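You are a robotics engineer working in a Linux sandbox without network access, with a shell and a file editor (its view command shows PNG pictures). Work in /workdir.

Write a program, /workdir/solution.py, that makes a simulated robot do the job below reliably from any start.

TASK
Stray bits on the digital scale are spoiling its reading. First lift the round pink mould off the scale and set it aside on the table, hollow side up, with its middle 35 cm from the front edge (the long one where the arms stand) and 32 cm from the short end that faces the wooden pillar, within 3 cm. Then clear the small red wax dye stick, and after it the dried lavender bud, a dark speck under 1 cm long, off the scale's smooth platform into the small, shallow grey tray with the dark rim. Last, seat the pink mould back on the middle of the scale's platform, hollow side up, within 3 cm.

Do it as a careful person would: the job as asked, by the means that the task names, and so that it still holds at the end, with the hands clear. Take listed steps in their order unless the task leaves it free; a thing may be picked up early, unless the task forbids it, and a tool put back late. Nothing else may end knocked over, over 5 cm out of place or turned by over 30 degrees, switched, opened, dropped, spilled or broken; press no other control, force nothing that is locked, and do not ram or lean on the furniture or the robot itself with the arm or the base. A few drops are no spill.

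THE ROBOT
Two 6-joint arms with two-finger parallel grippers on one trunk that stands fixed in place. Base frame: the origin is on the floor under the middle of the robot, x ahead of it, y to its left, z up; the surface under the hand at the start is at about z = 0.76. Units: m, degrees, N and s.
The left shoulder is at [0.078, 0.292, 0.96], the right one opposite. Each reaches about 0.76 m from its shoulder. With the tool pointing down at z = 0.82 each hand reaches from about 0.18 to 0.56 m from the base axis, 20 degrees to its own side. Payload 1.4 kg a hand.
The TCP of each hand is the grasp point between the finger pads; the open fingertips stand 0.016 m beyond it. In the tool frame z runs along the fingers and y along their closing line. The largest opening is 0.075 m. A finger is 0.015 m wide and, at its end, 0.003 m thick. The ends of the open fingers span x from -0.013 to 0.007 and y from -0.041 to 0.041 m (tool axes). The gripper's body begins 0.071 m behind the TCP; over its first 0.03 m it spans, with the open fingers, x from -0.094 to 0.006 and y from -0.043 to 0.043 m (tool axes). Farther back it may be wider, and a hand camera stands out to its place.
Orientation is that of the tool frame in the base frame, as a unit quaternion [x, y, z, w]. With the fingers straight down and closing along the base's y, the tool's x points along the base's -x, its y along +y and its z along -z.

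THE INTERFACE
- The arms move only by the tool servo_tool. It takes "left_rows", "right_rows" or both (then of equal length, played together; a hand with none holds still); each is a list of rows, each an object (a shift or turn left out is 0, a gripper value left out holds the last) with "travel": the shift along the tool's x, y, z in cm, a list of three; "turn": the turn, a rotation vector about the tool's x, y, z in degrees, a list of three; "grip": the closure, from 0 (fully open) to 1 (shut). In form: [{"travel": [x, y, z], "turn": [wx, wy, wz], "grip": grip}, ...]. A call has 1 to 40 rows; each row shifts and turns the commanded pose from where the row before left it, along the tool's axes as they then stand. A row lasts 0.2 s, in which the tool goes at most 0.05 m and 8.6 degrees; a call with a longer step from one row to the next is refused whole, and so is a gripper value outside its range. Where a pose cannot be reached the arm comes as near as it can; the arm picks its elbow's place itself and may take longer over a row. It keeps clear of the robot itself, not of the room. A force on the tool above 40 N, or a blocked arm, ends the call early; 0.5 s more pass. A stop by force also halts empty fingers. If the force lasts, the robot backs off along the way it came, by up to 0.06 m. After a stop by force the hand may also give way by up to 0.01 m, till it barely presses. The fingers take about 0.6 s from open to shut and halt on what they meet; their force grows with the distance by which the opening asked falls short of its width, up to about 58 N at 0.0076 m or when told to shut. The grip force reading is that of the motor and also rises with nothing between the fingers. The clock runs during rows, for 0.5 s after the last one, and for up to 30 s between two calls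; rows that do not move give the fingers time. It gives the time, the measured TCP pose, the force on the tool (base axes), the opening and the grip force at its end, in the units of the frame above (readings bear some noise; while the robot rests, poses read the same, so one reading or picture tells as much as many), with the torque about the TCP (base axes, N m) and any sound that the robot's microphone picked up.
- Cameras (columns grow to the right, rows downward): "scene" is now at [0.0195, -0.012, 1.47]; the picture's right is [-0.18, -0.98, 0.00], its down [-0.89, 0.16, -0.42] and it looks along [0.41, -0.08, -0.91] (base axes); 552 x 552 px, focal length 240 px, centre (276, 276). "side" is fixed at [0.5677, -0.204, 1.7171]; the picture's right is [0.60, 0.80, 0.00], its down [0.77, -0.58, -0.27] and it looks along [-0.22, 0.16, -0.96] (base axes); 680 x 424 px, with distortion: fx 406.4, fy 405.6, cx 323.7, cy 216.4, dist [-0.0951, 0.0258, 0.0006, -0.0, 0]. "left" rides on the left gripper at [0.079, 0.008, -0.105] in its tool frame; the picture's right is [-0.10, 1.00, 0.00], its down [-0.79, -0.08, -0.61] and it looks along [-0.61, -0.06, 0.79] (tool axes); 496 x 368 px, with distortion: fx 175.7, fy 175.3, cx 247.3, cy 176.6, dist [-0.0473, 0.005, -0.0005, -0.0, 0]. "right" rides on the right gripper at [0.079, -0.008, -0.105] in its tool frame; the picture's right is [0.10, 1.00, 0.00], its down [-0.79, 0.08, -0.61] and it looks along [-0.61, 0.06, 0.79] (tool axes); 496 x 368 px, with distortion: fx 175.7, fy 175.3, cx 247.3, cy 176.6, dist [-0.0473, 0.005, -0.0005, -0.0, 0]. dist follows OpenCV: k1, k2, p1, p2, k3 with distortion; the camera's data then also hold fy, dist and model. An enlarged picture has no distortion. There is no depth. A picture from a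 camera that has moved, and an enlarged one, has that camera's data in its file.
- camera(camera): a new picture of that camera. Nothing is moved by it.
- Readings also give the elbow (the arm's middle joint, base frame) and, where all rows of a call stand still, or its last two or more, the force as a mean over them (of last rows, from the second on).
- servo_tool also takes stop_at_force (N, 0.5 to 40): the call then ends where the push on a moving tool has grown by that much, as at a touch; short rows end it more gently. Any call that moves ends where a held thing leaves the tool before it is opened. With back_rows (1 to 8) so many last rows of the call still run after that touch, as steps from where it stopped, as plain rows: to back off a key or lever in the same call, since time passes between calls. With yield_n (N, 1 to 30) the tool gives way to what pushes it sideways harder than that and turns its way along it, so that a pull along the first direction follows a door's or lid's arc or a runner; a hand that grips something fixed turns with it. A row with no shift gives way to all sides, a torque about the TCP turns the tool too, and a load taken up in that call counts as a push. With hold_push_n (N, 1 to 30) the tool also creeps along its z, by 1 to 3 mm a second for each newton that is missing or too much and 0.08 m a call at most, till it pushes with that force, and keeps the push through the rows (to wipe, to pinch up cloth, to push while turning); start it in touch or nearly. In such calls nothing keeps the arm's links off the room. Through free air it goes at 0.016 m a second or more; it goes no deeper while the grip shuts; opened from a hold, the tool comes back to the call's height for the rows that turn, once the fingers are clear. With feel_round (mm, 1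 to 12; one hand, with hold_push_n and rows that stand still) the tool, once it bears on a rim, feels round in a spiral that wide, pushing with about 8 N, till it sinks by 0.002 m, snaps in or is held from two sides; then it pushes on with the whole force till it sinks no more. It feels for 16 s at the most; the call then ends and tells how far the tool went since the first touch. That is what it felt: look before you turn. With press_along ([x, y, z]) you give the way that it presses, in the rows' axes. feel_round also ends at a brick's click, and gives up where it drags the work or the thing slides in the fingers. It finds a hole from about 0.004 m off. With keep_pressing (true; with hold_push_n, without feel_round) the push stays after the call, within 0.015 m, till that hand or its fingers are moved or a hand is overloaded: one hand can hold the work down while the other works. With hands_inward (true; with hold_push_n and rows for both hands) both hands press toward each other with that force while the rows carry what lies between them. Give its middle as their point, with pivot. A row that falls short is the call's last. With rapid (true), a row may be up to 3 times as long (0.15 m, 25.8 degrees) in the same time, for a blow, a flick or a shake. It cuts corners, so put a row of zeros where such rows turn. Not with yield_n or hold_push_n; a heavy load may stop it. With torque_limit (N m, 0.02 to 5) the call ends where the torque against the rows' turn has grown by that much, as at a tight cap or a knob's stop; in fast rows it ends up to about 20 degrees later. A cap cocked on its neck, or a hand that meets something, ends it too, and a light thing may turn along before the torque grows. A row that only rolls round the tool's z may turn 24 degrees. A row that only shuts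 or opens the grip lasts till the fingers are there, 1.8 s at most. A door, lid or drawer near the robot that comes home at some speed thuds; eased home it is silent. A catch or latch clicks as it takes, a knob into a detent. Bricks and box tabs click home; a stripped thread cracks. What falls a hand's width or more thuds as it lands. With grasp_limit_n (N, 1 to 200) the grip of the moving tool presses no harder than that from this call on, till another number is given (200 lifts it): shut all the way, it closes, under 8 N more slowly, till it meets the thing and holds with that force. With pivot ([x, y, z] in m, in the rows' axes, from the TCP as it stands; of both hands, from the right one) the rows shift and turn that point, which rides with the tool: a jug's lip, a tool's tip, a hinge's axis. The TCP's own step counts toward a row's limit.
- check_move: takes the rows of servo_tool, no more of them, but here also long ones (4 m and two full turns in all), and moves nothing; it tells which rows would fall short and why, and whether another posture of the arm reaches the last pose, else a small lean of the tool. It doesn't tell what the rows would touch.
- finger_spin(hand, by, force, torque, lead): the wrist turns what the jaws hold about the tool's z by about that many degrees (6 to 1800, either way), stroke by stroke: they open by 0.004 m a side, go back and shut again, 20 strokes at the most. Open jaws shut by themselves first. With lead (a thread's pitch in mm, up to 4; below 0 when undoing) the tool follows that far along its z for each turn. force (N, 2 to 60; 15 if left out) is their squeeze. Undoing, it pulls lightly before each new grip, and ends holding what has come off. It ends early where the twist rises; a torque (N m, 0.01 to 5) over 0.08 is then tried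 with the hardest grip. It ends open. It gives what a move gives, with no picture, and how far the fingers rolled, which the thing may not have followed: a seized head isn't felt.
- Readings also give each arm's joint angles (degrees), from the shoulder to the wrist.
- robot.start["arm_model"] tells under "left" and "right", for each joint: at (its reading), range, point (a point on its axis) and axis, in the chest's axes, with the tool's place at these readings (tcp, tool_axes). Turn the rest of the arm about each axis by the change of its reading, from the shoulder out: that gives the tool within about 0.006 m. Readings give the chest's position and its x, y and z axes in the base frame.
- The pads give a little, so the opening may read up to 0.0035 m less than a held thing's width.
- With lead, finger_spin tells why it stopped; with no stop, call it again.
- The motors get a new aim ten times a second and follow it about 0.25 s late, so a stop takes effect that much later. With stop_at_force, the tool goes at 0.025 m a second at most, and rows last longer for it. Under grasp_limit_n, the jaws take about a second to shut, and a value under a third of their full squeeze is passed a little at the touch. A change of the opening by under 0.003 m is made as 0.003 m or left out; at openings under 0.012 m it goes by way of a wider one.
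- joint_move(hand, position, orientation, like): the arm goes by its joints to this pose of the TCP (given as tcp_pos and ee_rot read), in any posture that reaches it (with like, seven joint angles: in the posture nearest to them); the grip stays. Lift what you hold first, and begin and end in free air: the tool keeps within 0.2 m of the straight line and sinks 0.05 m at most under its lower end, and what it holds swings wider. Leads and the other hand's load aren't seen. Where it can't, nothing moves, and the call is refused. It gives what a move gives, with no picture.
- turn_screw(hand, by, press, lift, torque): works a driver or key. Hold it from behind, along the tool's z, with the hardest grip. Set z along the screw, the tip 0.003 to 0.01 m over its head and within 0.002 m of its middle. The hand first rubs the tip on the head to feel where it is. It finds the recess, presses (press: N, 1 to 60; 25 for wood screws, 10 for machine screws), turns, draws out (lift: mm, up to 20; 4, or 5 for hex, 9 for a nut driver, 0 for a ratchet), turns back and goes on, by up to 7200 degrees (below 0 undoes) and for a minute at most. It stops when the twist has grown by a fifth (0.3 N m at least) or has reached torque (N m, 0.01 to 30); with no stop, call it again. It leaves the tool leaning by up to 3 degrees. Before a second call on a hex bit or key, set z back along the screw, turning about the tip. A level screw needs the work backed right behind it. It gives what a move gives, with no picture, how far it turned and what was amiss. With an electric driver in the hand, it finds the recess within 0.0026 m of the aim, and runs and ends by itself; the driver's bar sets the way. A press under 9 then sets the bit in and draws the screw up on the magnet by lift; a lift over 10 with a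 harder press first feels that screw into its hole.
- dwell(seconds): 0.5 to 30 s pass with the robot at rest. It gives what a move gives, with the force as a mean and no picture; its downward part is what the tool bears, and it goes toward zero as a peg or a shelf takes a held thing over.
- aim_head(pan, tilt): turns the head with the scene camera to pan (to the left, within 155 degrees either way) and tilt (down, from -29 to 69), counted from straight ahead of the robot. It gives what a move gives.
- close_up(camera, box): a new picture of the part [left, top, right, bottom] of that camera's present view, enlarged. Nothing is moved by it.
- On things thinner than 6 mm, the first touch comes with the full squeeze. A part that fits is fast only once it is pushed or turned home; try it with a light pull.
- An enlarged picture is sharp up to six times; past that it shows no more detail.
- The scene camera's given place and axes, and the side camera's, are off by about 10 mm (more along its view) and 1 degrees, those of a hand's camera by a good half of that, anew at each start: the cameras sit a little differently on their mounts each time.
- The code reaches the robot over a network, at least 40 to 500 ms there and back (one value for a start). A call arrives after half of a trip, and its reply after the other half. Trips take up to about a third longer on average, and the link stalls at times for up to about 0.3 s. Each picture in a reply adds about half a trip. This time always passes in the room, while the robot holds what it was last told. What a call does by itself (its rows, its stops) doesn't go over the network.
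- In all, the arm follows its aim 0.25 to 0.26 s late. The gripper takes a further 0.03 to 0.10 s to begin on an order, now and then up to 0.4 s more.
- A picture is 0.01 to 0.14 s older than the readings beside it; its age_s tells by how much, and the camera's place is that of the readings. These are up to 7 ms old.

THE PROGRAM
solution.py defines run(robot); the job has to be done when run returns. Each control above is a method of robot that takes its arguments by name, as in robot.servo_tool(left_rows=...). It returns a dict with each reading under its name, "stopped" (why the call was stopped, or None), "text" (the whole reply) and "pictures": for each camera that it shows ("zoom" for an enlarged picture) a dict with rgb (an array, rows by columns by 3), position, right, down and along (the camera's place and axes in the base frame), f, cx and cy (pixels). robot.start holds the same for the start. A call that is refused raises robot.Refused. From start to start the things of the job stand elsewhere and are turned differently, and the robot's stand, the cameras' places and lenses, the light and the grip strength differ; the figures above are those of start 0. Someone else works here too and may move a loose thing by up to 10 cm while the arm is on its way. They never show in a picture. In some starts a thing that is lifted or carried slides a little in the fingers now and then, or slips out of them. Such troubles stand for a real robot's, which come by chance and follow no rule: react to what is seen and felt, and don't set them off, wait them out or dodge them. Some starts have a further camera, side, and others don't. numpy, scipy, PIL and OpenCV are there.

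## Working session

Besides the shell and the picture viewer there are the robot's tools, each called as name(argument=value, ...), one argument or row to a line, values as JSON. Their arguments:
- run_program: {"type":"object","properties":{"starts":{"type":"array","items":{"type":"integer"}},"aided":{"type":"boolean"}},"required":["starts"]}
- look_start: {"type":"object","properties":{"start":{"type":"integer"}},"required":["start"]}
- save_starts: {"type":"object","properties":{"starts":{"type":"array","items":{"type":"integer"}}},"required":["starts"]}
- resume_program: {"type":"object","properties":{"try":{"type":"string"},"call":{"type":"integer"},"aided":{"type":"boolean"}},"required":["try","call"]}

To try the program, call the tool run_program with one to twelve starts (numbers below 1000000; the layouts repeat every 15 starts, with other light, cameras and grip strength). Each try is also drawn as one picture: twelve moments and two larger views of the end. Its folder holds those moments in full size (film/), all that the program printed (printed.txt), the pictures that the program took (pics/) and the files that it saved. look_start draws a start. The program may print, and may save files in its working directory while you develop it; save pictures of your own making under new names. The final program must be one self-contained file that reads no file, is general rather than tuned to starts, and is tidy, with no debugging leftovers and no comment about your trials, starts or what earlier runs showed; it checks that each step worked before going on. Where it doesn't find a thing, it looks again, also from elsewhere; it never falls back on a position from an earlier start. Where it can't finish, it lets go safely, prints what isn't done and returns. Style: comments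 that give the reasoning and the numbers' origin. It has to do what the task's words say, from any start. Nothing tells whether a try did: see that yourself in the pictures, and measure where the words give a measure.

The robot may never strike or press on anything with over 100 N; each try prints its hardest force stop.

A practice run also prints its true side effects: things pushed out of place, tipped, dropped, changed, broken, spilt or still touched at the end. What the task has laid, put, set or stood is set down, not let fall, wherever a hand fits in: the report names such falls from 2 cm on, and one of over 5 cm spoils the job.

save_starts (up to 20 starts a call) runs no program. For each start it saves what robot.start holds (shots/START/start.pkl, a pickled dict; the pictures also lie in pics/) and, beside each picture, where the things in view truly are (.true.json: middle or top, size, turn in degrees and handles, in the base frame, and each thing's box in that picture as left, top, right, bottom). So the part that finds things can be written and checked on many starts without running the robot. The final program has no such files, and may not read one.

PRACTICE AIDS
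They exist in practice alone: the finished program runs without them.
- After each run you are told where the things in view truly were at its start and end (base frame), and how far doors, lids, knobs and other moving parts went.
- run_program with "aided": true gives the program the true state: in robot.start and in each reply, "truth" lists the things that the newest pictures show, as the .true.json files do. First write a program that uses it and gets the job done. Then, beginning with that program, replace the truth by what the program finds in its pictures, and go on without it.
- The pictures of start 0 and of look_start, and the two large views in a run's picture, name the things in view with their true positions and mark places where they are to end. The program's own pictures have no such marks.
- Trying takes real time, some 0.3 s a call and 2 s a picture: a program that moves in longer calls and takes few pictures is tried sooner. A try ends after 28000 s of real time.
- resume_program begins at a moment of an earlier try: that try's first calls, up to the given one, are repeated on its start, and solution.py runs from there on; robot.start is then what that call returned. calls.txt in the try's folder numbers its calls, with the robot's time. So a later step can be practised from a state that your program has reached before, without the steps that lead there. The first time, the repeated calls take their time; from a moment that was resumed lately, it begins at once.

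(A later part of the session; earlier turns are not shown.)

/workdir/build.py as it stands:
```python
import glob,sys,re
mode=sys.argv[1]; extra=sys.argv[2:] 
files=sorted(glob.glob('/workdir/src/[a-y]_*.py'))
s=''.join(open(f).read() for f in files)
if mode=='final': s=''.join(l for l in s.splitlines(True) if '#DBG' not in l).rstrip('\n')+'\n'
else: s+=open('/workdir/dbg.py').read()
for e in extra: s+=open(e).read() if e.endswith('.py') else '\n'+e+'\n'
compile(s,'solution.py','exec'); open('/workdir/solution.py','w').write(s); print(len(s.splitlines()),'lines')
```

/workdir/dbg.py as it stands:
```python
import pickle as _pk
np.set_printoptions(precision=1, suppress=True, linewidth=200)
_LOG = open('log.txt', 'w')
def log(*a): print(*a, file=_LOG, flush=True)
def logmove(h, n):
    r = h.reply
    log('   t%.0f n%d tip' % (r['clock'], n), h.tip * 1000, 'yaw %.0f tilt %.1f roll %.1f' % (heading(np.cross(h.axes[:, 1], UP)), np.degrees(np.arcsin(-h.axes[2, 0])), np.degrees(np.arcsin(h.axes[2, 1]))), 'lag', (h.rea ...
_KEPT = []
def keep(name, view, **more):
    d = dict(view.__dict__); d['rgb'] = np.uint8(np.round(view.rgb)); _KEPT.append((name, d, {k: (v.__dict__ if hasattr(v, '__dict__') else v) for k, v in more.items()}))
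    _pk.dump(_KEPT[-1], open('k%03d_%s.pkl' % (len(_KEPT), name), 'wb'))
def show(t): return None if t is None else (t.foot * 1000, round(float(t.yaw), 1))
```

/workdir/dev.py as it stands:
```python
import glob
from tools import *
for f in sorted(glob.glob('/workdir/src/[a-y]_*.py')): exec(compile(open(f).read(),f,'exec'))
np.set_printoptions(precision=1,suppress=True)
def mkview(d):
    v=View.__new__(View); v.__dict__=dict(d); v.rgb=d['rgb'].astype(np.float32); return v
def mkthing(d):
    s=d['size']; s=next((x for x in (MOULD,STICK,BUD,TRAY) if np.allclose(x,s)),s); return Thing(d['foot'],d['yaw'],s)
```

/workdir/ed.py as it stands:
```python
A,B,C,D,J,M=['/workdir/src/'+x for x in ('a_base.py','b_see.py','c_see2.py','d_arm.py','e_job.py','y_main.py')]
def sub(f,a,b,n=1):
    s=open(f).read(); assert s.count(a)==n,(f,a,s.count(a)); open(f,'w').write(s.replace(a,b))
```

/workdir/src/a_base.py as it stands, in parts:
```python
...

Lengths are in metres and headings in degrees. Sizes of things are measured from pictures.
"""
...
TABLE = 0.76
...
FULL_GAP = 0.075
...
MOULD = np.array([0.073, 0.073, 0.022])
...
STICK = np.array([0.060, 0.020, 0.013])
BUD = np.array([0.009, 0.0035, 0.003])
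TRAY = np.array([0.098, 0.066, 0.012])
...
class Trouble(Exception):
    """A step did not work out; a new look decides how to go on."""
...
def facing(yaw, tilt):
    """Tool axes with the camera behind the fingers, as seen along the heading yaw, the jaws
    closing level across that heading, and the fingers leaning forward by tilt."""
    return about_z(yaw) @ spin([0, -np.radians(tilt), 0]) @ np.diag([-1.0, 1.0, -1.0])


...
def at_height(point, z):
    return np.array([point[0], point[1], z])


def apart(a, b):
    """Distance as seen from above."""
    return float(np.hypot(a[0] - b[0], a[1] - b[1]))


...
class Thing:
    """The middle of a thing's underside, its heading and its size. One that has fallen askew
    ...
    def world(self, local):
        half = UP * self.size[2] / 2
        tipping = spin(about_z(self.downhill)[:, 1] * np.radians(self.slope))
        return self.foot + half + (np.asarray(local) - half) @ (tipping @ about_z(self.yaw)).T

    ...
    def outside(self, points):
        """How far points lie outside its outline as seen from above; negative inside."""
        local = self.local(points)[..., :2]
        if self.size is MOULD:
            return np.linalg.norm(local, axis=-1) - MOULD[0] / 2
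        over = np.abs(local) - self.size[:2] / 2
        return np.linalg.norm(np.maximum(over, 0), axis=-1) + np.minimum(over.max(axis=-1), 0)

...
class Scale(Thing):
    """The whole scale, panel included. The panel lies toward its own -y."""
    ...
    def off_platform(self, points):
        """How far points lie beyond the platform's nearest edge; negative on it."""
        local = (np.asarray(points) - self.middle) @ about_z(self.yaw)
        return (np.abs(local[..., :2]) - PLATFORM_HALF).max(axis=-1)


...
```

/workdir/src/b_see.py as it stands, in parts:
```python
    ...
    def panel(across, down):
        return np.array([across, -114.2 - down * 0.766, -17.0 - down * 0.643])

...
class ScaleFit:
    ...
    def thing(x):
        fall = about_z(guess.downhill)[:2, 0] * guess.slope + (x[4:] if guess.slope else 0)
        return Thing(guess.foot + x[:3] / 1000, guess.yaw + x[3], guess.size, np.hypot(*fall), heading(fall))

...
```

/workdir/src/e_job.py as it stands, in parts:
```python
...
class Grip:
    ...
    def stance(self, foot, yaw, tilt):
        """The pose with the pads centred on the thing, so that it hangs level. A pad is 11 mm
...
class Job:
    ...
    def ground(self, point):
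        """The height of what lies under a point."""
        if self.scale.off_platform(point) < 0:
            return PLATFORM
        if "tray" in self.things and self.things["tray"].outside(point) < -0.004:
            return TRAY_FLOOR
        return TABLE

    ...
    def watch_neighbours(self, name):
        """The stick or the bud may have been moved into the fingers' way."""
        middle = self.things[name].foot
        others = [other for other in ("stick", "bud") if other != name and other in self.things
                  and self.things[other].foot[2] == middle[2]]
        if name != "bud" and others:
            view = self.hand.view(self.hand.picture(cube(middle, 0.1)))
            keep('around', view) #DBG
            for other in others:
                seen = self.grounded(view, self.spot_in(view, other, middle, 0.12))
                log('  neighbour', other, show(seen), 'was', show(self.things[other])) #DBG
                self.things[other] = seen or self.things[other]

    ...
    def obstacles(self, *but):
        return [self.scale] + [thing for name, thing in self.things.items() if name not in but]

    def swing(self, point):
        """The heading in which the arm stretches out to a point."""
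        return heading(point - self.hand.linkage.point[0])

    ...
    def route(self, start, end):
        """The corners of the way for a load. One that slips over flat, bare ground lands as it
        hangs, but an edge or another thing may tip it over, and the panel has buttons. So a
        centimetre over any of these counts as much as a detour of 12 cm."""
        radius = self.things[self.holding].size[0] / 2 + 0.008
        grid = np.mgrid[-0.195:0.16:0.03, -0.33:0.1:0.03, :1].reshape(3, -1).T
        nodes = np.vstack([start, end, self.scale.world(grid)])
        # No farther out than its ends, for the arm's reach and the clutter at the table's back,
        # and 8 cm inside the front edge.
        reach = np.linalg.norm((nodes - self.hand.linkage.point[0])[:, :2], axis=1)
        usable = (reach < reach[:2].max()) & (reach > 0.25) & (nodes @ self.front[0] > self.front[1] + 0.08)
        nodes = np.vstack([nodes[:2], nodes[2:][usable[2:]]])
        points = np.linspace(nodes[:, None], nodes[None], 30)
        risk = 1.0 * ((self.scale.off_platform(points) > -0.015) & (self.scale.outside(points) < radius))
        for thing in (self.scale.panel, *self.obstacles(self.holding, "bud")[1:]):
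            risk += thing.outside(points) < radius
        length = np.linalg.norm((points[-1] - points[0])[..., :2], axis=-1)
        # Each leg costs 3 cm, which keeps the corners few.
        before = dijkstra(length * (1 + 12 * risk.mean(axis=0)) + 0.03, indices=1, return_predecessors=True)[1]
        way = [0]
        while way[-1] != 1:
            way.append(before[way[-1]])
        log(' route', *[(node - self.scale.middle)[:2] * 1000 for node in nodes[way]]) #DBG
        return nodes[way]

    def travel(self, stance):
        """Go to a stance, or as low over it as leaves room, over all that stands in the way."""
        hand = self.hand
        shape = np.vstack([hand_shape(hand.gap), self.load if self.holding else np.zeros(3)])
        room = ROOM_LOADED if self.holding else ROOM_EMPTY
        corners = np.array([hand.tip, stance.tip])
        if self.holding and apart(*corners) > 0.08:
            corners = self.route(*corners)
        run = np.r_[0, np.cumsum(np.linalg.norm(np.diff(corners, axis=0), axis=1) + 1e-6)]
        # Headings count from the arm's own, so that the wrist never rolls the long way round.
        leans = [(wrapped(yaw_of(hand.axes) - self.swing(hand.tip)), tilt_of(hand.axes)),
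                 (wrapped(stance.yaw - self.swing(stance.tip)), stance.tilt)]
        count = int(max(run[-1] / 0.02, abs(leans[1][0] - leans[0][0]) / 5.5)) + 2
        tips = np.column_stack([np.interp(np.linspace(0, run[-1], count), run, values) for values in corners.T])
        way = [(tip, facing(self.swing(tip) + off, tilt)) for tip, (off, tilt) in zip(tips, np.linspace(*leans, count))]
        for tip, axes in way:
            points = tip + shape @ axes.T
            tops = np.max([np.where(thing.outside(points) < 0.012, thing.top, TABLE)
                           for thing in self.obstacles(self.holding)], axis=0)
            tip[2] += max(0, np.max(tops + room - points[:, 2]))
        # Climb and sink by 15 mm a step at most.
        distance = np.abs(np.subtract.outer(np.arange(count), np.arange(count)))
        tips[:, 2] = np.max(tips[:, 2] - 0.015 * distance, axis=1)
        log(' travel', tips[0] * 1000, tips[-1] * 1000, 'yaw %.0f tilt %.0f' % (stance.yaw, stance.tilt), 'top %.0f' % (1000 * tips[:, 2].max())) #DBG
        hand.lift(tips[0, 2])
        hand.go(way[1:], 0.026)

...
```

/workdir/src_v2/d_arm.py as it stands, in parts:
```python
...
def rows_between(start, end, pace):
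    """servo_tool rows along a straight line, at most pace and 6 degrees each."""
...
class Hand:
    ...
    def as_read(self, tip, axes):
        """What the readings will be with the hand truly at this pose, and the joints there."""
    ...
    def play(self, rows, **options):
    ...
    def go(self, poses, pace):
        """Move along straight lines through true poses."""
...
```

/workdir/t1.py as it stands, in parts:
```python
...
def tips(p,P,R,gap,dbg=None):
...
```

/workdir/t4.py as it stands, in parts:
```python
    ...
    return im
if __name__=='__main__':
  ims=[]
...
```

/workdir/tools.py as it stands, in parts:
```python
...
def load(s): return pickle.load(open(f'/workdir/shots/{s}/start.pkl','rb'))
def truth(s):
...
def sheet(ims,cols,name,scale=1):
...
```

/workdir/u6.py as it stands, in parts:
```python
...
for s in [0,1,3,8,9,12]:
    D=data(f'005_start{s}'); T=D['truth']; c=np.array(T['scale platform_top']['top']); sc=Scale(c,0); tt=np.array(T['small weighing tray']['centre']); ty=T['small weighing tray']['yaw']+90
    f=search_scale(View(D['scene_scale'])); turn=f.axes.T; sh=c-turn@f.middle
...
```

```bash
cd /workdir && python - <<'E'
from ed import *
sub(J,'''        way = [(tip, facing(self.swing(tip) + off, tilt)) for tip, (off, tilt) in zip(tips, np.linspace(*leans, count))]
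        for tip, axes in way:
''','''        turns = [facing(self.swing(tip) + off, tilt) for tip, (off, tilt) in zip(tips, np.linspace(*leans, count))]
        for tip, axes in zip(tips, turns):
''')
sub(J,'hand.go(way[1:], 0.026)','hand.go(zip(tips[1:], turns[1:]), 0.026)')
sub(J,'''        middle = self.things[name].foot
        others = [other for other in ("stick", "bud") if other != name and other in self.things
                  and self.things[other].foot[2] == middle[2]]
''','''        middle = at_height(self.things[name].foot, self.ground(self.things[name].foot))
        others = [other for other in ("stick", "bud") if other != name and other in self.things
                  and self.ground(self.things[other].foot) == middle[2]]
''')
E
cat > drop.py <<'E'

# ---- practice harness: open the fingers in mid-carry
import os
_rng = np.random.default_rng(int.from_bytes(os.urandom(4), 'little'))
DROPS = {}
_travel = Job.travel
def _travel2(self, stance):
    name = self.holding
    todo = DROPS.get(name)
    if todo and apart(self.hand.tip, stance.tip) > 0.08:
        what = todo.pop(0)
        if what is not None:
            hand = self.hand
            def go2(poses, pace):
                del hand.go
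                poses = list(poses)
                mids = np.array([tip + axes @ self.load.mean(axis=0) for tip, axes in poses])
                if what[0] == 'edge':
                    d = _rng.uniform(*what[1:]) / 1000; k = int(np.argmin(np.abs(self.scale.off_platform(mids) - d)))
                elif what[0] == 'tray':
                    d = _rng.uniform(*what[1:]) / 1000; k = int(np.argmin(np.abs(self.things['tray'].outside(mids) - d)))
                else:
                    k = int(_rng.uniform(*what) * len(poses))
                rows = []
                for i, pose in enumerate(poses[:k + 3]):
                    following = hand.as_read(*pose)[0]
                    new = rows_between(hand.aim, following, pace); hand.aim = following
                    if i == k: new[-1]['grip'] = float(max(0, 1 - (hand.gap + 0.014) / FULL_GAP))
                    rows += new
                log('DROP    ', name, 'at', (mids[k] - self.scale.middle) * 1000, 'off %.0f' % (1000 * self.scale.off_platform(mids[k])))
                hand.play(rows); hand.aim = hand.read
                self.holding = None
                raise Trouble('dropped on purpose')
            hand.go = go2
    return _travel(self, stance)
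Job.travel = _travel2
E
cat > r1.py <<'E'
from dev import *
import time
def log(*a):
    if a[0] in LOG: print(*a)
LOG={' route'}
def show(t): return None if t is None else (t.foot * 1000, round(float(t.yaw), 1))
class R:
    def __init__(s,st): s.start=st
    def camera(s,camera): return {'pictures':{'right':s.start['pictures']['right']}}
def mk(s):
    st=load(s); T=truth(s); job=Job(R(st))
    c=np.array(T['scale platform_top'][0]['top']); job.scale=Scale(c,0)
    tr=T['small weighing tray'][0]
    job.things={'tray':Thing(at_height(tr['centre'],TABLE),tr['yaw']+90,TRAY),'mould':Thing(c+[0,0.04,0],0,MOULD),'stick':Thing(c+[0.025,-0.055,0],0,STICK),'bud':Thing(c+[-0.04,-0.05,0],90,BUD)}
    job.front=(np.array([1.,0,0]),c[0]-0.22); job.spot=at_height(c+[0.13,-0.188,0],TABLE)
    return job
if __name__=='__main__':
  ims=[]
  for s in range(15):
    job=mk(s); c=job.scale.middle; print(s,c*1000)
    im=np.full((380,520,3),255,np.uint8)
    P=lambda p:np.int32(np.stack([130-(p[...,1]-c[1])*1000,170-(p[...,0]-c[0])*1000],-1))
    for t in job.obstacles()+[job.scale.panel]:
        cv2.polylines(im,[P(t.world(np.array([[1,1,0],[1,-1,0],[-1,-1,0],[-1,1,0]])*t.size/2))],True,(0,0,0))
    t=time.time()
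    for name,a,b,col in (('mould',job.things['mould'].foot,job.spot,(255,0,200)),('stick',job.things['stick'].foot,job.things['tray'].foot,(255,0,0)),('bud',job.things['bud'].foot,job.things['tray'].foot,(0,0,255)),('mould',job.spot,c,(0,160,0))):
        job.holding=name; w=job.route(a,b); job.things[name]=replace(job.things[name],foot=b); cv2.polylines(im,[P(w)],False,col,2)
    print(time.time()-t); cv2.putText(im,str(s),(4,18),0,0.65,(0,0,0),2); ims.append(im)
  sheet(ims,5,'v/a.png',0.65)
E
python r1.py | head -30
```

```text
0 [400. 118. 801.]Traceback (most recent call last):
  File "/workdir/r1.py", line 27, in <module>
    job.holding=name; w=job.route(a,b); job.things[name]=replace(job.things[name],foot=b); cv2.polylines(im,[P(w)],False,col,2)
                        ~~~~~~~~~^^^^^
  File "/workdir/src/e_job.py", line 251, in route
    log(' route', *[(node - self.scale.middle)[:2] * 1000 for node in nodes[way]]) #DBG
    ^^^
NameError: name 'log' is not defined
```

View /workdir/v/a.png

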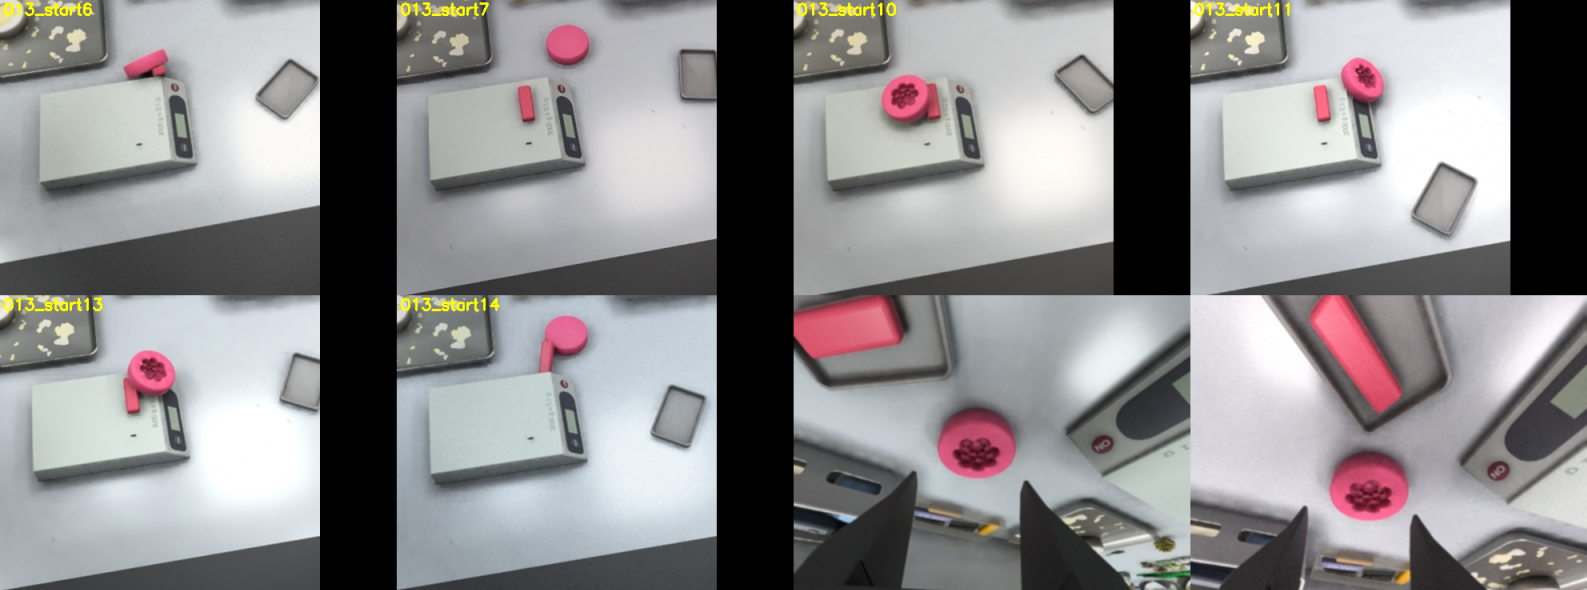

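```bash
cd /workdir && cat >> dev.py <<'E'
LOG=set()
def log(*a):
    if a[0] in LOG: print(*a)
def keep(*a,**k): pass
def show(t): return None if t is None else (t.foot * 1000, round(float(t.yaw), 1), round(float(t.slope)))
E
sed -i "s/def show(t): return None if t is None else (t.foot \* 1000, round(float(t.yaw), 1))/def show(t): return None if t is None else (t.foot * 1000, round(float(t.yaw), 1), *(['SLOPE %.0f' % t.slope] if t.slope else []), *(['EDGE'] if 0.015 < t.size[2] < 0.021 else []))/" dbg.py
sed -i '3,6d' r1.py; python r1.py | head -8
```

```text
0 [400. 118. 801.]
1.2812254428863525
1 [350.  68. 801.]
0.8526487350463867
2 [400. 118. 801.]
1.0457017421722412
3 [350. 118. 801.]
1.1517744064331055
```

View /workdir/v/a.png

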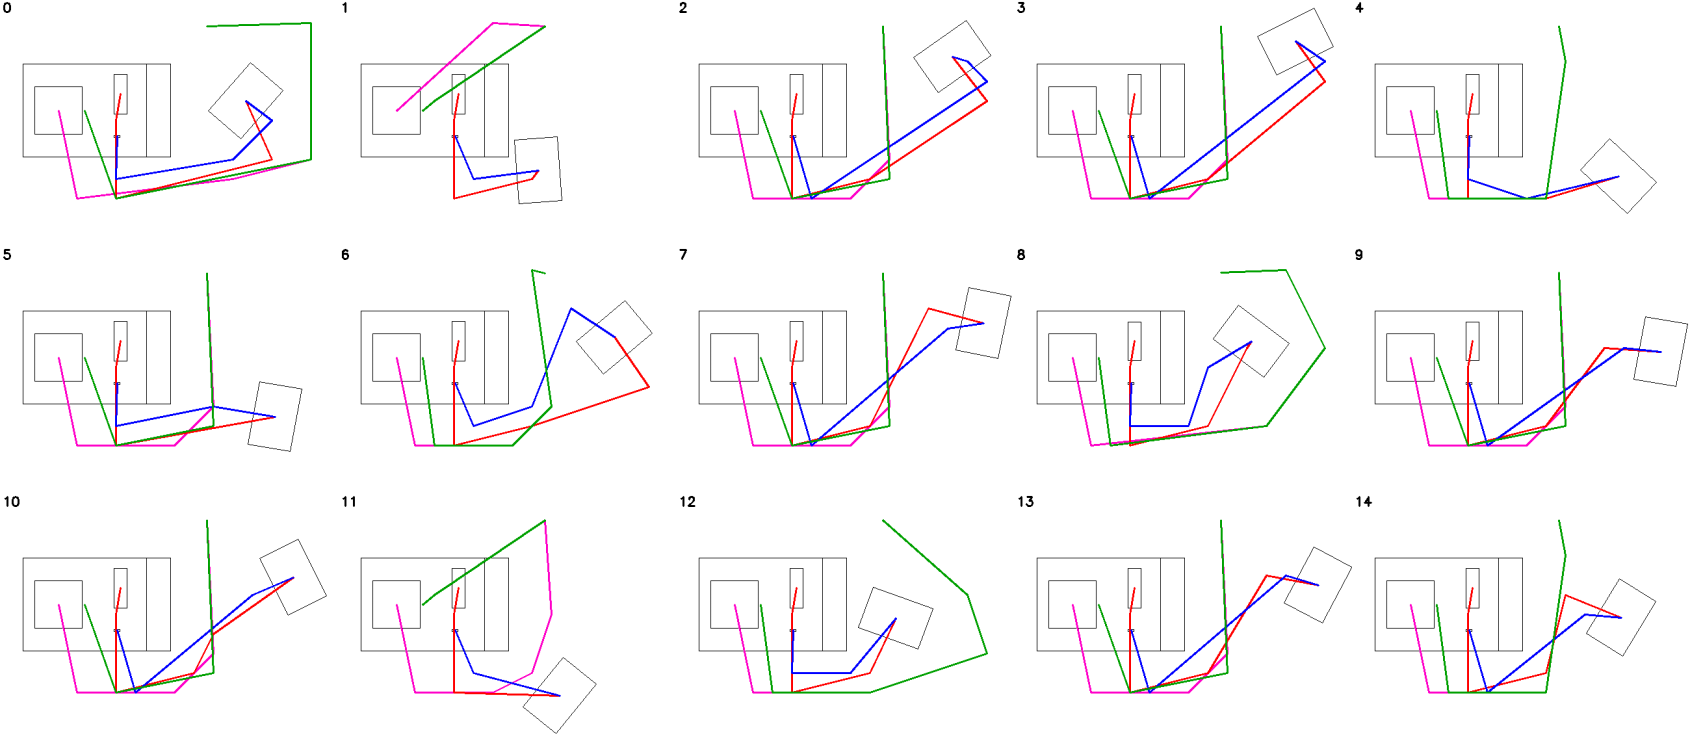

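```bash
cd /workdir && python - <<'E'
from ed import *
sub(J,'''        for thing in (self.scale.panel, *self.obstacles(self.holding, "bud")[1:]):
            risk += thing.outside(points) < radius
''','''        risk += self.scale.panel.outside(points) < radius
        for name, weight in (("stick", 1), ("mould", 1), ("tray", 0.3)):    # the tray is low and broad
            if name in self.things and name != self.holding and self.things[name].outside(end) > 0:
                risk += weight * (self.things[name].outside(points) < radius)
''')
E
python r1.py >/dev/null; python build.py dev drop.py "DROPS['mould']=[('edge',-8,30),None,('edge',-5,30),None]"
```

```text
1694 lines
```

View /workdir/v/a.png

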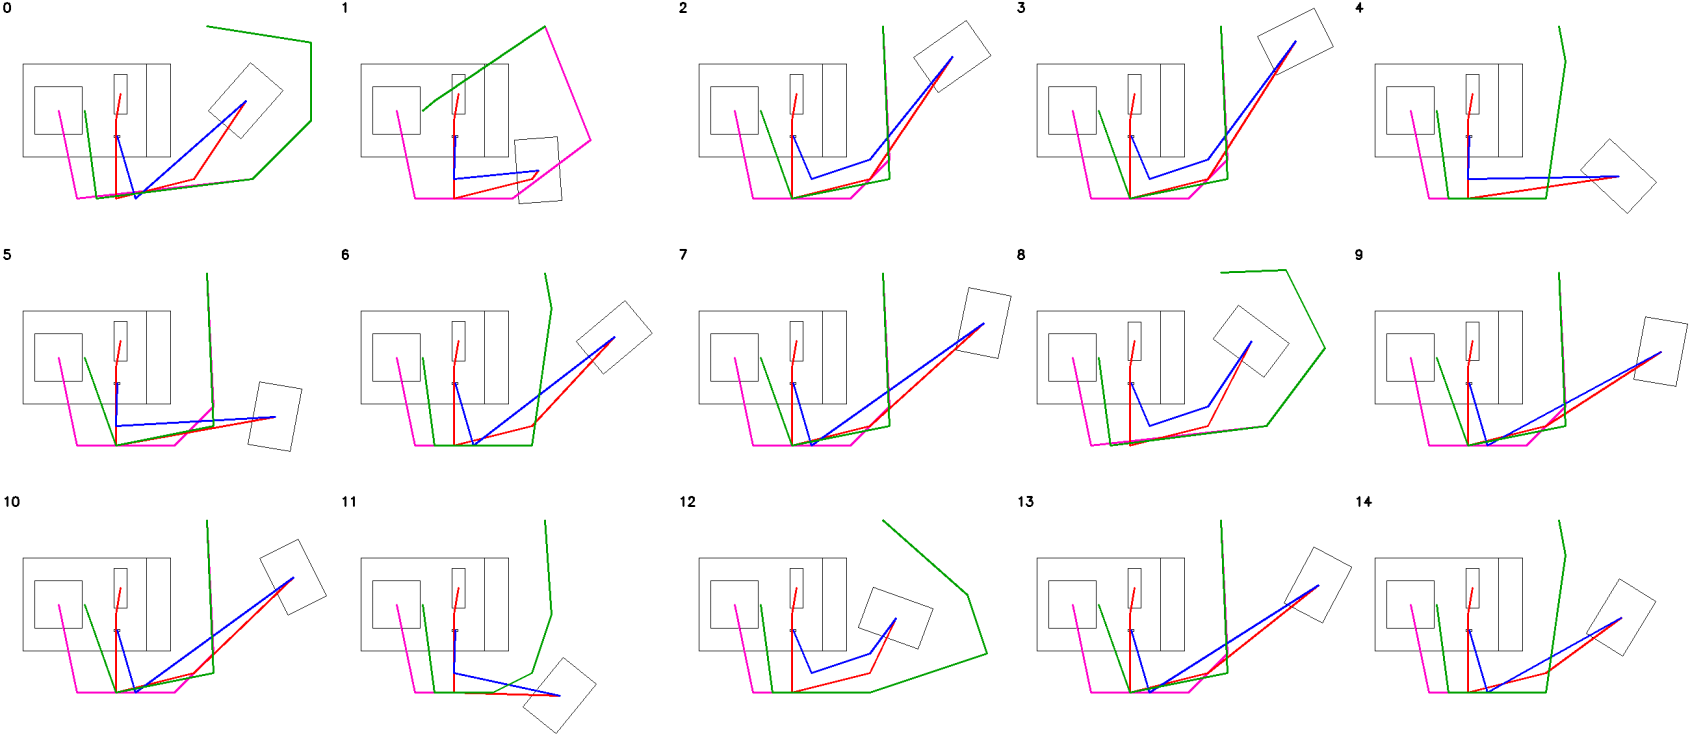

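run_program(
  starts=[0,2,4,7,10,12],
  aided=true,
)

```text
start 0: the program ran to its end; ended at 417 s after 218 calls; force stops 0; side effects: mould pink tipped; picture: runs/015_start0/film.png
truly, at the start (base frame, m): seven-petal silicone mould middle [0.4, 0.158, 0.812], turned -90.0 degrees; white desk top top [0.39, -0.2, 0.76], turned -90.0 degrees; wax dye stick middle [0.425, 0.063, 0.807], turned -90.0 degrees; small weighing tray top [0.415, -0.13, 0.763], turned -131.0 degrees; scale platform top [0.4, 0.118, 0.801], turned -90.0 degrees; digital scale middle [0.4, 0.102, 0.78], turned 0.0 degrees; tare button middle [0.35, 0.004, 0.783], slid to -0.0 (shut 0.0, open 0.002); scale power button middle [0.456, 0.005, 0.784], slid to -0.0 (shut 0.0, open 0.002); small weighing tray middle [0.415, -0.13, 0.766], turned -131.0 degrees; steel tray middle [0.625, 0.235, 0.769], turned -90.0 degrees; lockable drawer middle [0.344, -0.017, 0.64], slid to 0.0 (shut 0.0, open 0.33); large fresh five-petal wax flower middle [0.65, 0.285, 0.778], turned -90.0 degrees; five-petal silicone mould middle [0.65, 0.285, 0.777], turned -90.0 degrees; wax rose middle [0.55, 0.415, 0.775], turned -90.0 degrees; wax dye stick middle [0.693, 0.053, 0.77], turned -87.0 degrees; blue hand fan rotor middle [0.659, -0.165, 0.803], turned to 0.0 degrees (shut 0.0, open 360.0)
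truly, at the end (base frame, m): seven-petal silicone mould middle [0.311, 0.138, 0.795], turned -95.0 degrees; white desk top top [0.39, -0.2, 0.76], turned -90.0 degrees; wax dye stick middle [0.425, 0.063, 0.807], turned -90.0 degrees; small weighing tray top [0.415, -0.13, 0.763], turned -131.0 degrees; dried lavender bud middle [0.36, 0.068, 0.802], turned -90.0 degrees; scale platform top [0.4, 0.118, 0.801], turned -90.0 degrees; wax rose middle [0.55, 0.415, 0.775], turned -90.0 degrees; wax blossom middle [0.485, 0.661, 0.767], turned -95.0 degrees; wax pumpkin middle [0.482, 0.699, 0.771], turned -102.0 degrees; wax star middle [0.536, 0.656, 0.765], turned -93.0 degrees; digital scale middle [0.4, 0.102, 0.78], turned 0.0 degrees; wax daisy middle [0.486, 0.741, 0.765], turned -84.0 degrees; wax medallion middle [0.537, 0.71, 0.766], turned -99.0 degrees; wax bear middle [0.588, 0.662, 0.77], turned -79.0 degrees; drawer key middle [0.672, 0.465, 0.762], turned -70.0 degrees; large fresh five-petal wax flower middle [0.65, 0.285, 0.778], turned -90.0 degrees
truly, parts that move: tare button slides from 0 (shut) to 2 (open) mm: -0 at the start, -0 to -0 on the way, -0 at the end; scale power button slides from 0 (shut) to 2 (open) mm: -0 at the start, -0 to -0 on the way, -0 at the end; lockable drawer slides from 0 (shut) to 330 (open) mm: 0 at the start, 0 to 0 on the way, 0 at the end; blue hand fan rotor turns from 0 (shut) to 360 (open) degrees: 0 at the start, 0 to 0 on the way, 0 at the end
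Looking again, as dropped on purpose.
Looking again, as the mould keeps moving.
Looking again, as the mould keeps moving.
Looking again, as the mould keeps moving.
Looking again, as the mould keeps moving.
Looking again, as the mould keeps moving.
Looking again, as the mould keeps moving.
Looking again, as the mould keeps moving.
Giving up, as eight tries were not enough. Not done: set the mould aside; clear the stick into the tray; clear the bud into the tray; seat the mould on the scale; see that stick and bud have stayed in the tray.

start 2: the program ran to its end; ended at 315 s after 204 calls; force stops 0; side effects: mould pink tipped; picture: runs/015_start2/film.png
truly, at the start (base frame, m): seven-petal silicone mould middle [0.4, 0.158, 0.812], turned -90.0 degrees; white desk top top [0.39, -0.2, 0.76], turned -90.0 degrees; wax dye stick middle [0.425, 0.063, 0.807], turned -90.0 degrees; small weighing tray top [0.483, -0.177, 0.763], turned -145.0 degrees; scale platform top [0.4, 0.118, 0.801], turned -90.0 degrees; tare button middle [0.35, 0.004, 0.783], slid to -0.0 (shut 0.0, open 0.002); small weighing tray middle [0.483, -0.177, 0.766], turned -145.0 degrees; scale power button middle [0.456, 0.005, 0.784], slid to -0.0 (shut 0.0, open 0.002); digital scale middle [0.4, 0.102, 0.78], turned 0.0 degrees; lockable drawer middle [0.344, -0.017, 0.64], slid to 0.0 (shut 0.0, open 0.33); wax rose middle [0.55, 0.415, 0.775], turned -90.0 degrees; wax blossom middle [0.485, 0.661, 0.767], turned -95.0 degrees; wax pumpkin middle [0.482, 0.699, 0.771], turned -102.0 degrees; blue hand fan rotor middle [0.659, -0.165, 0.803], turned to 0.0 degrees (shut 0.0, open 360.0); wax star middle [0.536, 0.656, 0.765], turned -93.0 degrees; blue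 hand fan middle [0.661, -0.204, 0.792], turned -87.0 degrees
truly, at the end (base frame, m): seven-petal silicone mould middle [0.306, 0.142, 0.793], turned -90.0 degrees; white desk top top [0.39, -0.2, 0.76], turned -90.0 degrees; wax dye stick middle [0.419, 0.092, 0.807], turned -88.0 degrees; small weighing tray top [0.483, -0.177, 0.763], turned -145.0 degrees; dried lavender bud middle [0.36, 0.068, 0.802], turned -90.0 degrees; scale platform top [0.4, 0.118, 0.801], turned -90.0 degrees; wax rose middle [0.55, 0.415, 0.775], turned -90.0 degrees; wax blossom middle [0.485, 0.661, 0.767], turned -95.0 degrees; wax pumpkin middle [0.482, 0.699, 0.771], turned -102.0 degrees; wax star middle [0.536, 0.656, 0.765], turned -93.0 degrees; wax daisy middle [0.486, 0.741, 0.765], turned -84.0 degrees; digital scale middle [0.4, 0.102, 0.78], turned 0.0 degrees; wax medallion middle [0.537, 0.71, 0.766], turned -99.0 degrees; drawer key middle [0.672, 0.465, 0.762], turned -70.0 degrees; small weighing tray middle [0.483, -0.177, 0.766], turned -145.0 degrees; small wax daisy middle [0.529, 0.749, 0.765], turned -96.0 degrees
truly, parts that move: tare button slides from 0 (shut) to 2 (open) mm: -0 at the start, -0 to -0 on the way, -0 at the end; scale power button slides from 0 (shut) to 2 (open) mm: -0 at the start, -0 to -0 on the way, -0 at the end; lockable drawer slides from 0 (shut) to 330 (open) mm: 0 at the start, 0 to 0 on the way, 0 at the end; blue hand fan rotor turns from 0 (shut) to 360 (open) degrees: 0 at the start, 0 to 0 on the way, 0 at the end
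Looking again, as dropped on purpose.
Looking again, as the mould keeps moving.
Looking again, as the mould keeps moving.
Looking again, as the mould keeps moving.
Looking again, as the mould keeps moving.
Looking again, as the mould keeps moving.
Looking again, as the mould keeps moving.
Looking again, as the mould keeps moving.
Giving up, as eight tries were not enough. Not done: set the mould aside; clear the stick into the tray; clear the bud into the tray; seat the mould on the scale; see that stick and bud have stayed in the tray.

start 4: the program ran to its end; ended at 60 s after 48 calls; force stops 0; side effects: mould pink tipped; picture: runs/015_start4/film.png
truly, at the start (base frame, m): seven-petal silicone mould middle [0.4, 0.058, 0.812], turned -90.0 degrees; white desk top top [0.39, -0.3, 0.76], turned -90.0 degrees; wax dye stick middle [0.425, -0.037, 0.807], turned -90.0 degrees; small weighing tray top [0.299, -0.262, 0.763], turned 137.0 degrees; scale platform top [0.4, 0.018, 0.801], turned -90.0 degrees; digital scale middle [0.4, 0.002, 0.78], turned 0.0 degrees; small weighing tray middle [0.299, -0.262, 0.766], turned 137.0 degrees; tare button middle [0.35, -0.096, 0.783], slid to -0.0 (shut 0.0, open 0.002); scale power button middle [0.456, -0.095, 0.784], slid to -0.0 (shut 0.0, open 0.002); blue hand fan button middle [0.661, -0.313, 0.808], slid to -0.0 (shut 0.0, open 0.002); blue hand fan rotor middle [0.659, -0.265, 0.803], turned to 0.0 degrees (shut 0.0, open 360.0); blue hand fan middle [0.661, -0.304, 0.792], turned -87.0 degrees; small five-petal silicone mould middle [0.659, -0.408, 0.798], turned -90.0 degrees; stick box middle [0.659, -0.377, 0.775], turned -90.0 degrees; black hand fan button middle [0.702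, -0.303, 0.829], slid to -0.0 (shut 0.0, open 0.002); slotted basket middle [0.681, -0.338, 0.795], turned -90.0 degrees
truly, at the end (base frame, m): seven-petal silicone mould middle [0.304, 0.091, 0.796], turned -97.0 degrees; white desk top top [0.39, -0.3, 0.76], turned -90.0 degrees; wax dye stick middle [0.425, -0.037, 0.807], turned -90.0 degrees; small weighing tray top [0.299, -0.262, 0.763], turned 137.0 degrees; dried lavender bud middle [0.36, -0.032, 0.802], turned -90.0 degrees; scale platform top [0.4, 0.018, 0.801], turned -90.0 degrees; small weighing tray middle [0.299, -0.262, 0.766], turned 137.0 degrees; wax blossom middle [0.485, 0.561, 0.767], turned -95.0 degrees; wax pumpkin middle [0.482, 0.599, 0.771], turned -102.0 degrees; wax star middle [0.536, 0.556, 0.765], turned -93.0 degrees; wax daisy middle [0.486, 0.641, 0.765], turned -84.0 degrees; wax rose middle [0.55, 0.315, 0.775], turned -90.0 degrees; wax medallion middle [0.537, 0.61, 0.766], turned -99.0 degrees; wax leaf middle [0.486, 0.688, 0.765], turned -103.0 degrees; small wax daisy middle [0.529, 0.649, 0.765], turned -96.0 degrees; wax bear middle [0.588, 0.562, 0.77], turned -79.0 degrees
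truly, parts that move: tare button slides from 0 (shut) to 2 (open) mm: -0 at the start, -0 to -0 on the way, -0 at the end; scale power button slides from 0 (shut) to 2 (open) mm: -0 at the start, -0 to -0 on the way, -0 at the end; blue hand fan button slides from 0 (shut) to 2 (open) mm: -0 at the start, -0 to -0 on the way, -0 at the end; blue hand fan rotor turns from 0 (shut) to 360 (open) degrees: 0 at the start, 0 to 0 on the way, 0 at the end; black hand fan button slides from 0 (shut) to 2 (open) mm: -0 at the start, -0 to -0 on the way, -0 at the end; lockable drawer slides from 0 (shut) to 330 (open) mm: 0 at the start, 0 to 0 on the way, 0 at the end
Looking again, as dropped on purpose.
Giving up, as the mould lies hollow side down. Not done: set the mould aside; clear the stick into the tray; clear the bud into the tray; seat the mould on the scale; see that stick and bud have stayed in the tray.

start 7: the program ran to its end; ended at 76 s after 48 calls; force stops 0; side effects: mould pink tipped; picture: runs/015_start7/film.png
truly, at the start (base frame, m): seven-petal silicone mould middle [0.4, 0.108, 0.812], turned -90.0 degrees; white desk top top [0.39, -0.25, 0.76], turned -90.0 degrees; wax dye stick middle [0.425, 0.013, 0.807], turned -90.0 degrees; small weighing tray top [0.453, -0.275, 0.763], turned 78.0 degrees; scale platform top [0.4, 0.068, 0.801], turned -90.0 degrees; digital scale middle [0.4, 0.053, 0.78], turned 0.0 degrees; tare button middle [0.35, -0.046, 0.783], slid to -0.0 (shut 0.0, open 0.002); scale power button middle [0.456, -0.045, 0.784], slid to -0.0 (shut 0.0, open 0.002); small weighing tray middle [0.453, -0.275, 0.766], turned 78.0 degrees; blue hand fan rotor middle [0.659, -0.215, 0.803], turned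 to 0.0 degrees (shut 0.0, open 360.0); steel tray middle [0.625, 0.185, 0.769], turned -90.0 degrees; blue hand fan middle [0.661, -0.254, 0.792], turned -87.0 degrees; small five-petal silicone mould middle [0.66, -0.358, 0.798], turned -90.0 degrees; stick box middle [0.66, -0.327, 0.775], turned -90.0 degrees; black hand fan rotor middle [0.712, -0.209, 0.844], turned to 0.0 degrees (shut 0.0, open 360.0); black hand fan middle [0.701, -0.258, 0.831], turned -103.0 degrees
truly, at the end (base frame, m): seven-petal silicone mould middle [0.3, 0.096, 0.795], turned -92.0 degrees; white desk top top [0.39, -0.25, 0.76], turned -90.0 degrees; wax dye stick middle [0.425, 0.013, 0.807], turned -90.0 degrees; small weighing tray top [0.453, -0.275, 0.763], turned 78.0 degrees; dried lavender bud middle [0.36, 0.018, 0.802], turned -90.0 degrees; scale platform top [0.4, 0.068, 0.801], turned -90.0 degrees; wax blossom middle [0.485, 0.611, 0.767], turned -95.0 degrees; wax rose middle [0.55, 0.365, 0.775], turned -90.0 degrees; wax pumpkin middle [0.482, 0.649, 0.771], turned -102.0 degrees; small weighing tray middle [0.453, -0.275, 0.766], turned 78.0 degrees; wax star middle [0.536, 0.606, 0.765], turned -93.0 degrees; wax daisy middle [0.486, 0.691, 0.765], turned -84.0 degrees; wax medallion middle [0.536, 0.66, 0.766], turned -99.0 degrees; wax bear middle [0.588, 0.612, 0.77], turned -79.0 degrees; small wax daisy middle [0.529, 0.699, 0.765], turned -96.0 degrees; wax leaf middle [0.486, 0.738, 0.765], turned -103.0 degrees
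truly, parts that move: tare button slides from 0 (shut) to 2 (open) mm: -0 at the start, -0 to -0 on the way, -0 at the end; scale power button slides from 0 (shut) to 2 (open) mm: -0 at the start, -0 to -0 on the way, -0 at the end; blue hand fan rotor turns from 0 (shut) to 360 (open) degrees: 0 at the start, 0 to 0 on the way, 0 at the end; black hand fan rotor turns from 0 (shut) to 360 (open) degrees: 0 at the start, 0 to 0 on the way, 0 at the end; lockable drawer slides from 0 (shut) to 330 (open) mm: 0 at the start, 0 to 0 on the way, 0 at the end
Looking again, as dropped on purpose.
Giving up, as the mould lies hollow side down. Not done: set the mould aside; clear the stick into the tray; clear the bud into the tray; seat the mould on the scale; see that stick and bud have stayed in the tray.

start 10: the program ran to its end; ended at 77 s after 56 calls; force stops 0; side effects: mould pink tipped; picture: runs/015_start10/film.png
truly, at the start (base frame, m): seven-petal silicone mould middle [0.4, 0.108, 0.812], turned -90.0 degrees; white desk top top [0.39, -0.25, 0.76], turned -90.0 degrees; wax dye stick middle [0.425, 0.013, 0.807], turned -90.0 degrees; small weighing tray top [0.442, -0.253, 0.763], turned -63.0 degrees; scale platform top [0.4, 0.068, 0.801], turned -90.0 degrees; small weighing tray middle [0.442, -0.253, 0.766], turned -63.0 degrees; digital scale middle [0.4, 0.052, 0.78], turned 0.0 degrees; tare button middle [0.35, -0.046, 0.783], slid to -0.0 (shut 0.0, open 0.002); scale power button middle [0.456, -0.045, 0.784], slid to -0.0 (shut 0.0, open 0.002); blue hand fan button middle [0.661, -0.263, 0.808], slid to -0.0 (shut 0.0, open 0.002); blue hand fan rotor middle [0.659, -0.215, 0.803], turned to 0.0 degrees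 (shut 0.0, open 360.0); blue hand fan middle [0.661, -0.254, 0.792], turned -87.0 degrees; lockable drawer middle [0.344, -0.067, 0.64], slid to 0.0 (shut 0.0, open 0.33); small five-petal silicone mould middle [0.659, -0.358, 0.798], turned -90.0 degrees; stick box middle [0.659, -0.327, 0.775], turned -90.0 degrees; slotted basket middle [0.681, -0.288, 0.795], turned -90.0 degrees
truly, at the end (base frame, m): seven-petal silicone mould middle [0.297, 0.078, 0.795], turned -96.0 degrees; white desk top top [0.39, -0.25, 0.76], turned -90.0 degrees; wax dye stick middle [0.425, 0.013, 0.807], turned -90.0 degrees; small weighing tray top [0.442, -0.253, 0.763], turned -63.0 degrees; dried lavender bud middle [0.36, 0.018, 0.802], turned -90.0 degrees; scale platform top [0.4, 0.068, 0.801], turned -90.0 degrees; wax blossom middle [0.485, 0.611, 0.767], turned -95.0 degrees; wax rose middle [0.55, 0.365, 0.775], turned -90.0 degrees; wax pumpkin middle [0.482, 0.649, 0.771], turned -102.0 degrees; wax star middle [0.536, 0.606, 0.765], turned -93.0 degrees; small weighing tray middle [0.442, -0.253, 0.766], turned -63.0 degrees; wax daisy middle [0.486, 0.691, 0.765], turned -84.0 degrees; wax medallion middle [0.537, 0.66, 0.766], turned -99.0 degrees; wax bear middle [0.588, 0.612, 0.77], turned -79.0 degrees; small wax daisy middle [0.529, 0.699, 0.765], turned -96.0 degrees; wax leaf middle [0.486, 0.738, 0.765], turned -103.0 degrees
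truly, parts that move: tare button slides from 0 (shut) to 2 (open) mm: -0 at the start, -0 to -0 on the way, -0 at the end; scale power button slides from 0 (shut) to 2 (open) mm: -0 at the start, -0 to -0 on the way, -0 at the end; blue hand fan button slides from 0 (shut) to 2 (open) mm: -0 at the start, -0 to -0 on the way, -0 at the end; blue hand fan rotor turns from 0 (shut) to 360 (open) degrees: 0 at the start, 0 to 0 on the way, 0 at the end; lockable drawer slides from 0 (shut) to 330 (open) mm: 0 at the start, 0 to 0 on the way, 0 at the end
Looking again, as dropped on purpose.
Giving up, as the mould lies hollow side down. Not done: set the mould aside; clear the stick into the tray; clear the bud into the tray; seat the mould on the scale; see that stick and bud have stayed in the tray.

start 12: the program ran to its end; ended at 329 s after 237 calls; force stops 0; side effects: none; picture: runs/015_start12/film.png
truly, at the start (base frame, m): seven-petal silicone mould middle [0.4, 0.058, 0.812], turned -90.0 degrees; white desk top top [0.39, -0.3, 0.76], turned -90.0 degrees; wax dye stick middle [0.425, -0.037, 0.807], turned -90.0 degrees; small weighing tray top [0.379, -0.19, 0.763], turned -20.0 degrees; scale platform top [0.4, 0.018, 0.801], turned -90.0 degrees; small weighing tray middle [0.379, -0.19, 0.766], turned -20.0 degrees; tare button middle [0.35, -0.096, 0.783], slid to -0.0 (shut 0.0, open 0.002); scale power button middle [0.456, -0.095, 0.784], slid to -0.0 (shut 0.0, open 0.002); wax blossom middle [0.485, 0.561, 0.767], turned -95.0 degrees; wax pumpkin middle [0.482, 0.599, 0.771], turned -102.0 degrees; wax star middle [0.536, 0.556, 0.765], turned -93.0 degrees; digital scale middle [0.4, 0.002, 0.78], turned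 0.0 degrees; wax daisy middle [0.486, 0.641, 0.765], turned -84.0 degrees; wax medallion middle [0.537, 0.61, 0.766], turned -99.0 degrees; wax rose middle [0.55, 0.315, 0.775], turned -90.0 degrees; wax bear middle [0.588, 0.562, 0.77], turned -79.0 degrees
truly, at the end (base frame, m): seven-petal silicone mould middle [0.405, 0.018, 0.812], turned -82.0 degrees; white desk top top [0.39, -0.3, 0.76], turned -90.0 degrees; wax dye stick middle [0.384, -0.188, 0.77], turned -20.0 degrees; small weighing tray top [0.378, -0.191, 0.763], turned -21.0 degrees; dried lavender bud middle [0.348, -0.217, 0.765], turned -112.0 degrees; scale platform top [0.402, 0.018, 0.801], turned -90.0 degrees; wax blossom middle [0.485, 0.561, 0.767], turned -95.0 degrees; wax pumpkin middle [0.482, 0.599, 0.771], turned -102.0 degrees; wax star middle [0.536, 0.556, 0.765], turned -93.0 degrees; wax daisy middle [0.486, 0.641, 0.765], turned -84.0 degrees; wax rose middle [0.55, 0.315, 0.775], turned -90.0 degrees; small weighing tray middle [0.378, -0.191, 0.766], turned -21.0 degrees; wax leaf middle [0.486, 0.688, 0.765], turned -103.0 degrees; small wax daisy middle [0.529, 0.649, 0.765], turned -96.0 degrees; wax bear middle [0.588, 0.562, 0.77], turned -79.0 degrees; wax peony middle [0.586, 0.603, 0.77], turned -110.0 degrees
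truly, parts that move: tare button slides from 0 (shut) to 2 (open) mm: -0 at the start, -0 to -0 on the way, -0 at the end; scale power button slides from 0 (shut) to 2 (open) mm: -0 at the start, -0 to -0 on the way, -0 at the end; lockable drawer slides from 0 (shut) to 330 (open) mm: 0 at the start, 0 to 0 on the way, 0 at the end; blue hand fan rotor turns from 0 (shut) to 360 (open) degrees: 0 at the start, 0 to 0 on the way, 0 at the end; black hand fan rotor turns from 0 (shut) to 360 (open) degrees: 0 at the start, 0 to 0 on the way, 0 at the end; blue hand fan button slides from 0 (shut) to 2 (open) mm: -0 at the start, -0 to -0 on the way, -0 at the end
Looking again, as dropped on purpose.
Looking again, as dropped on purpose.
All is done.
```

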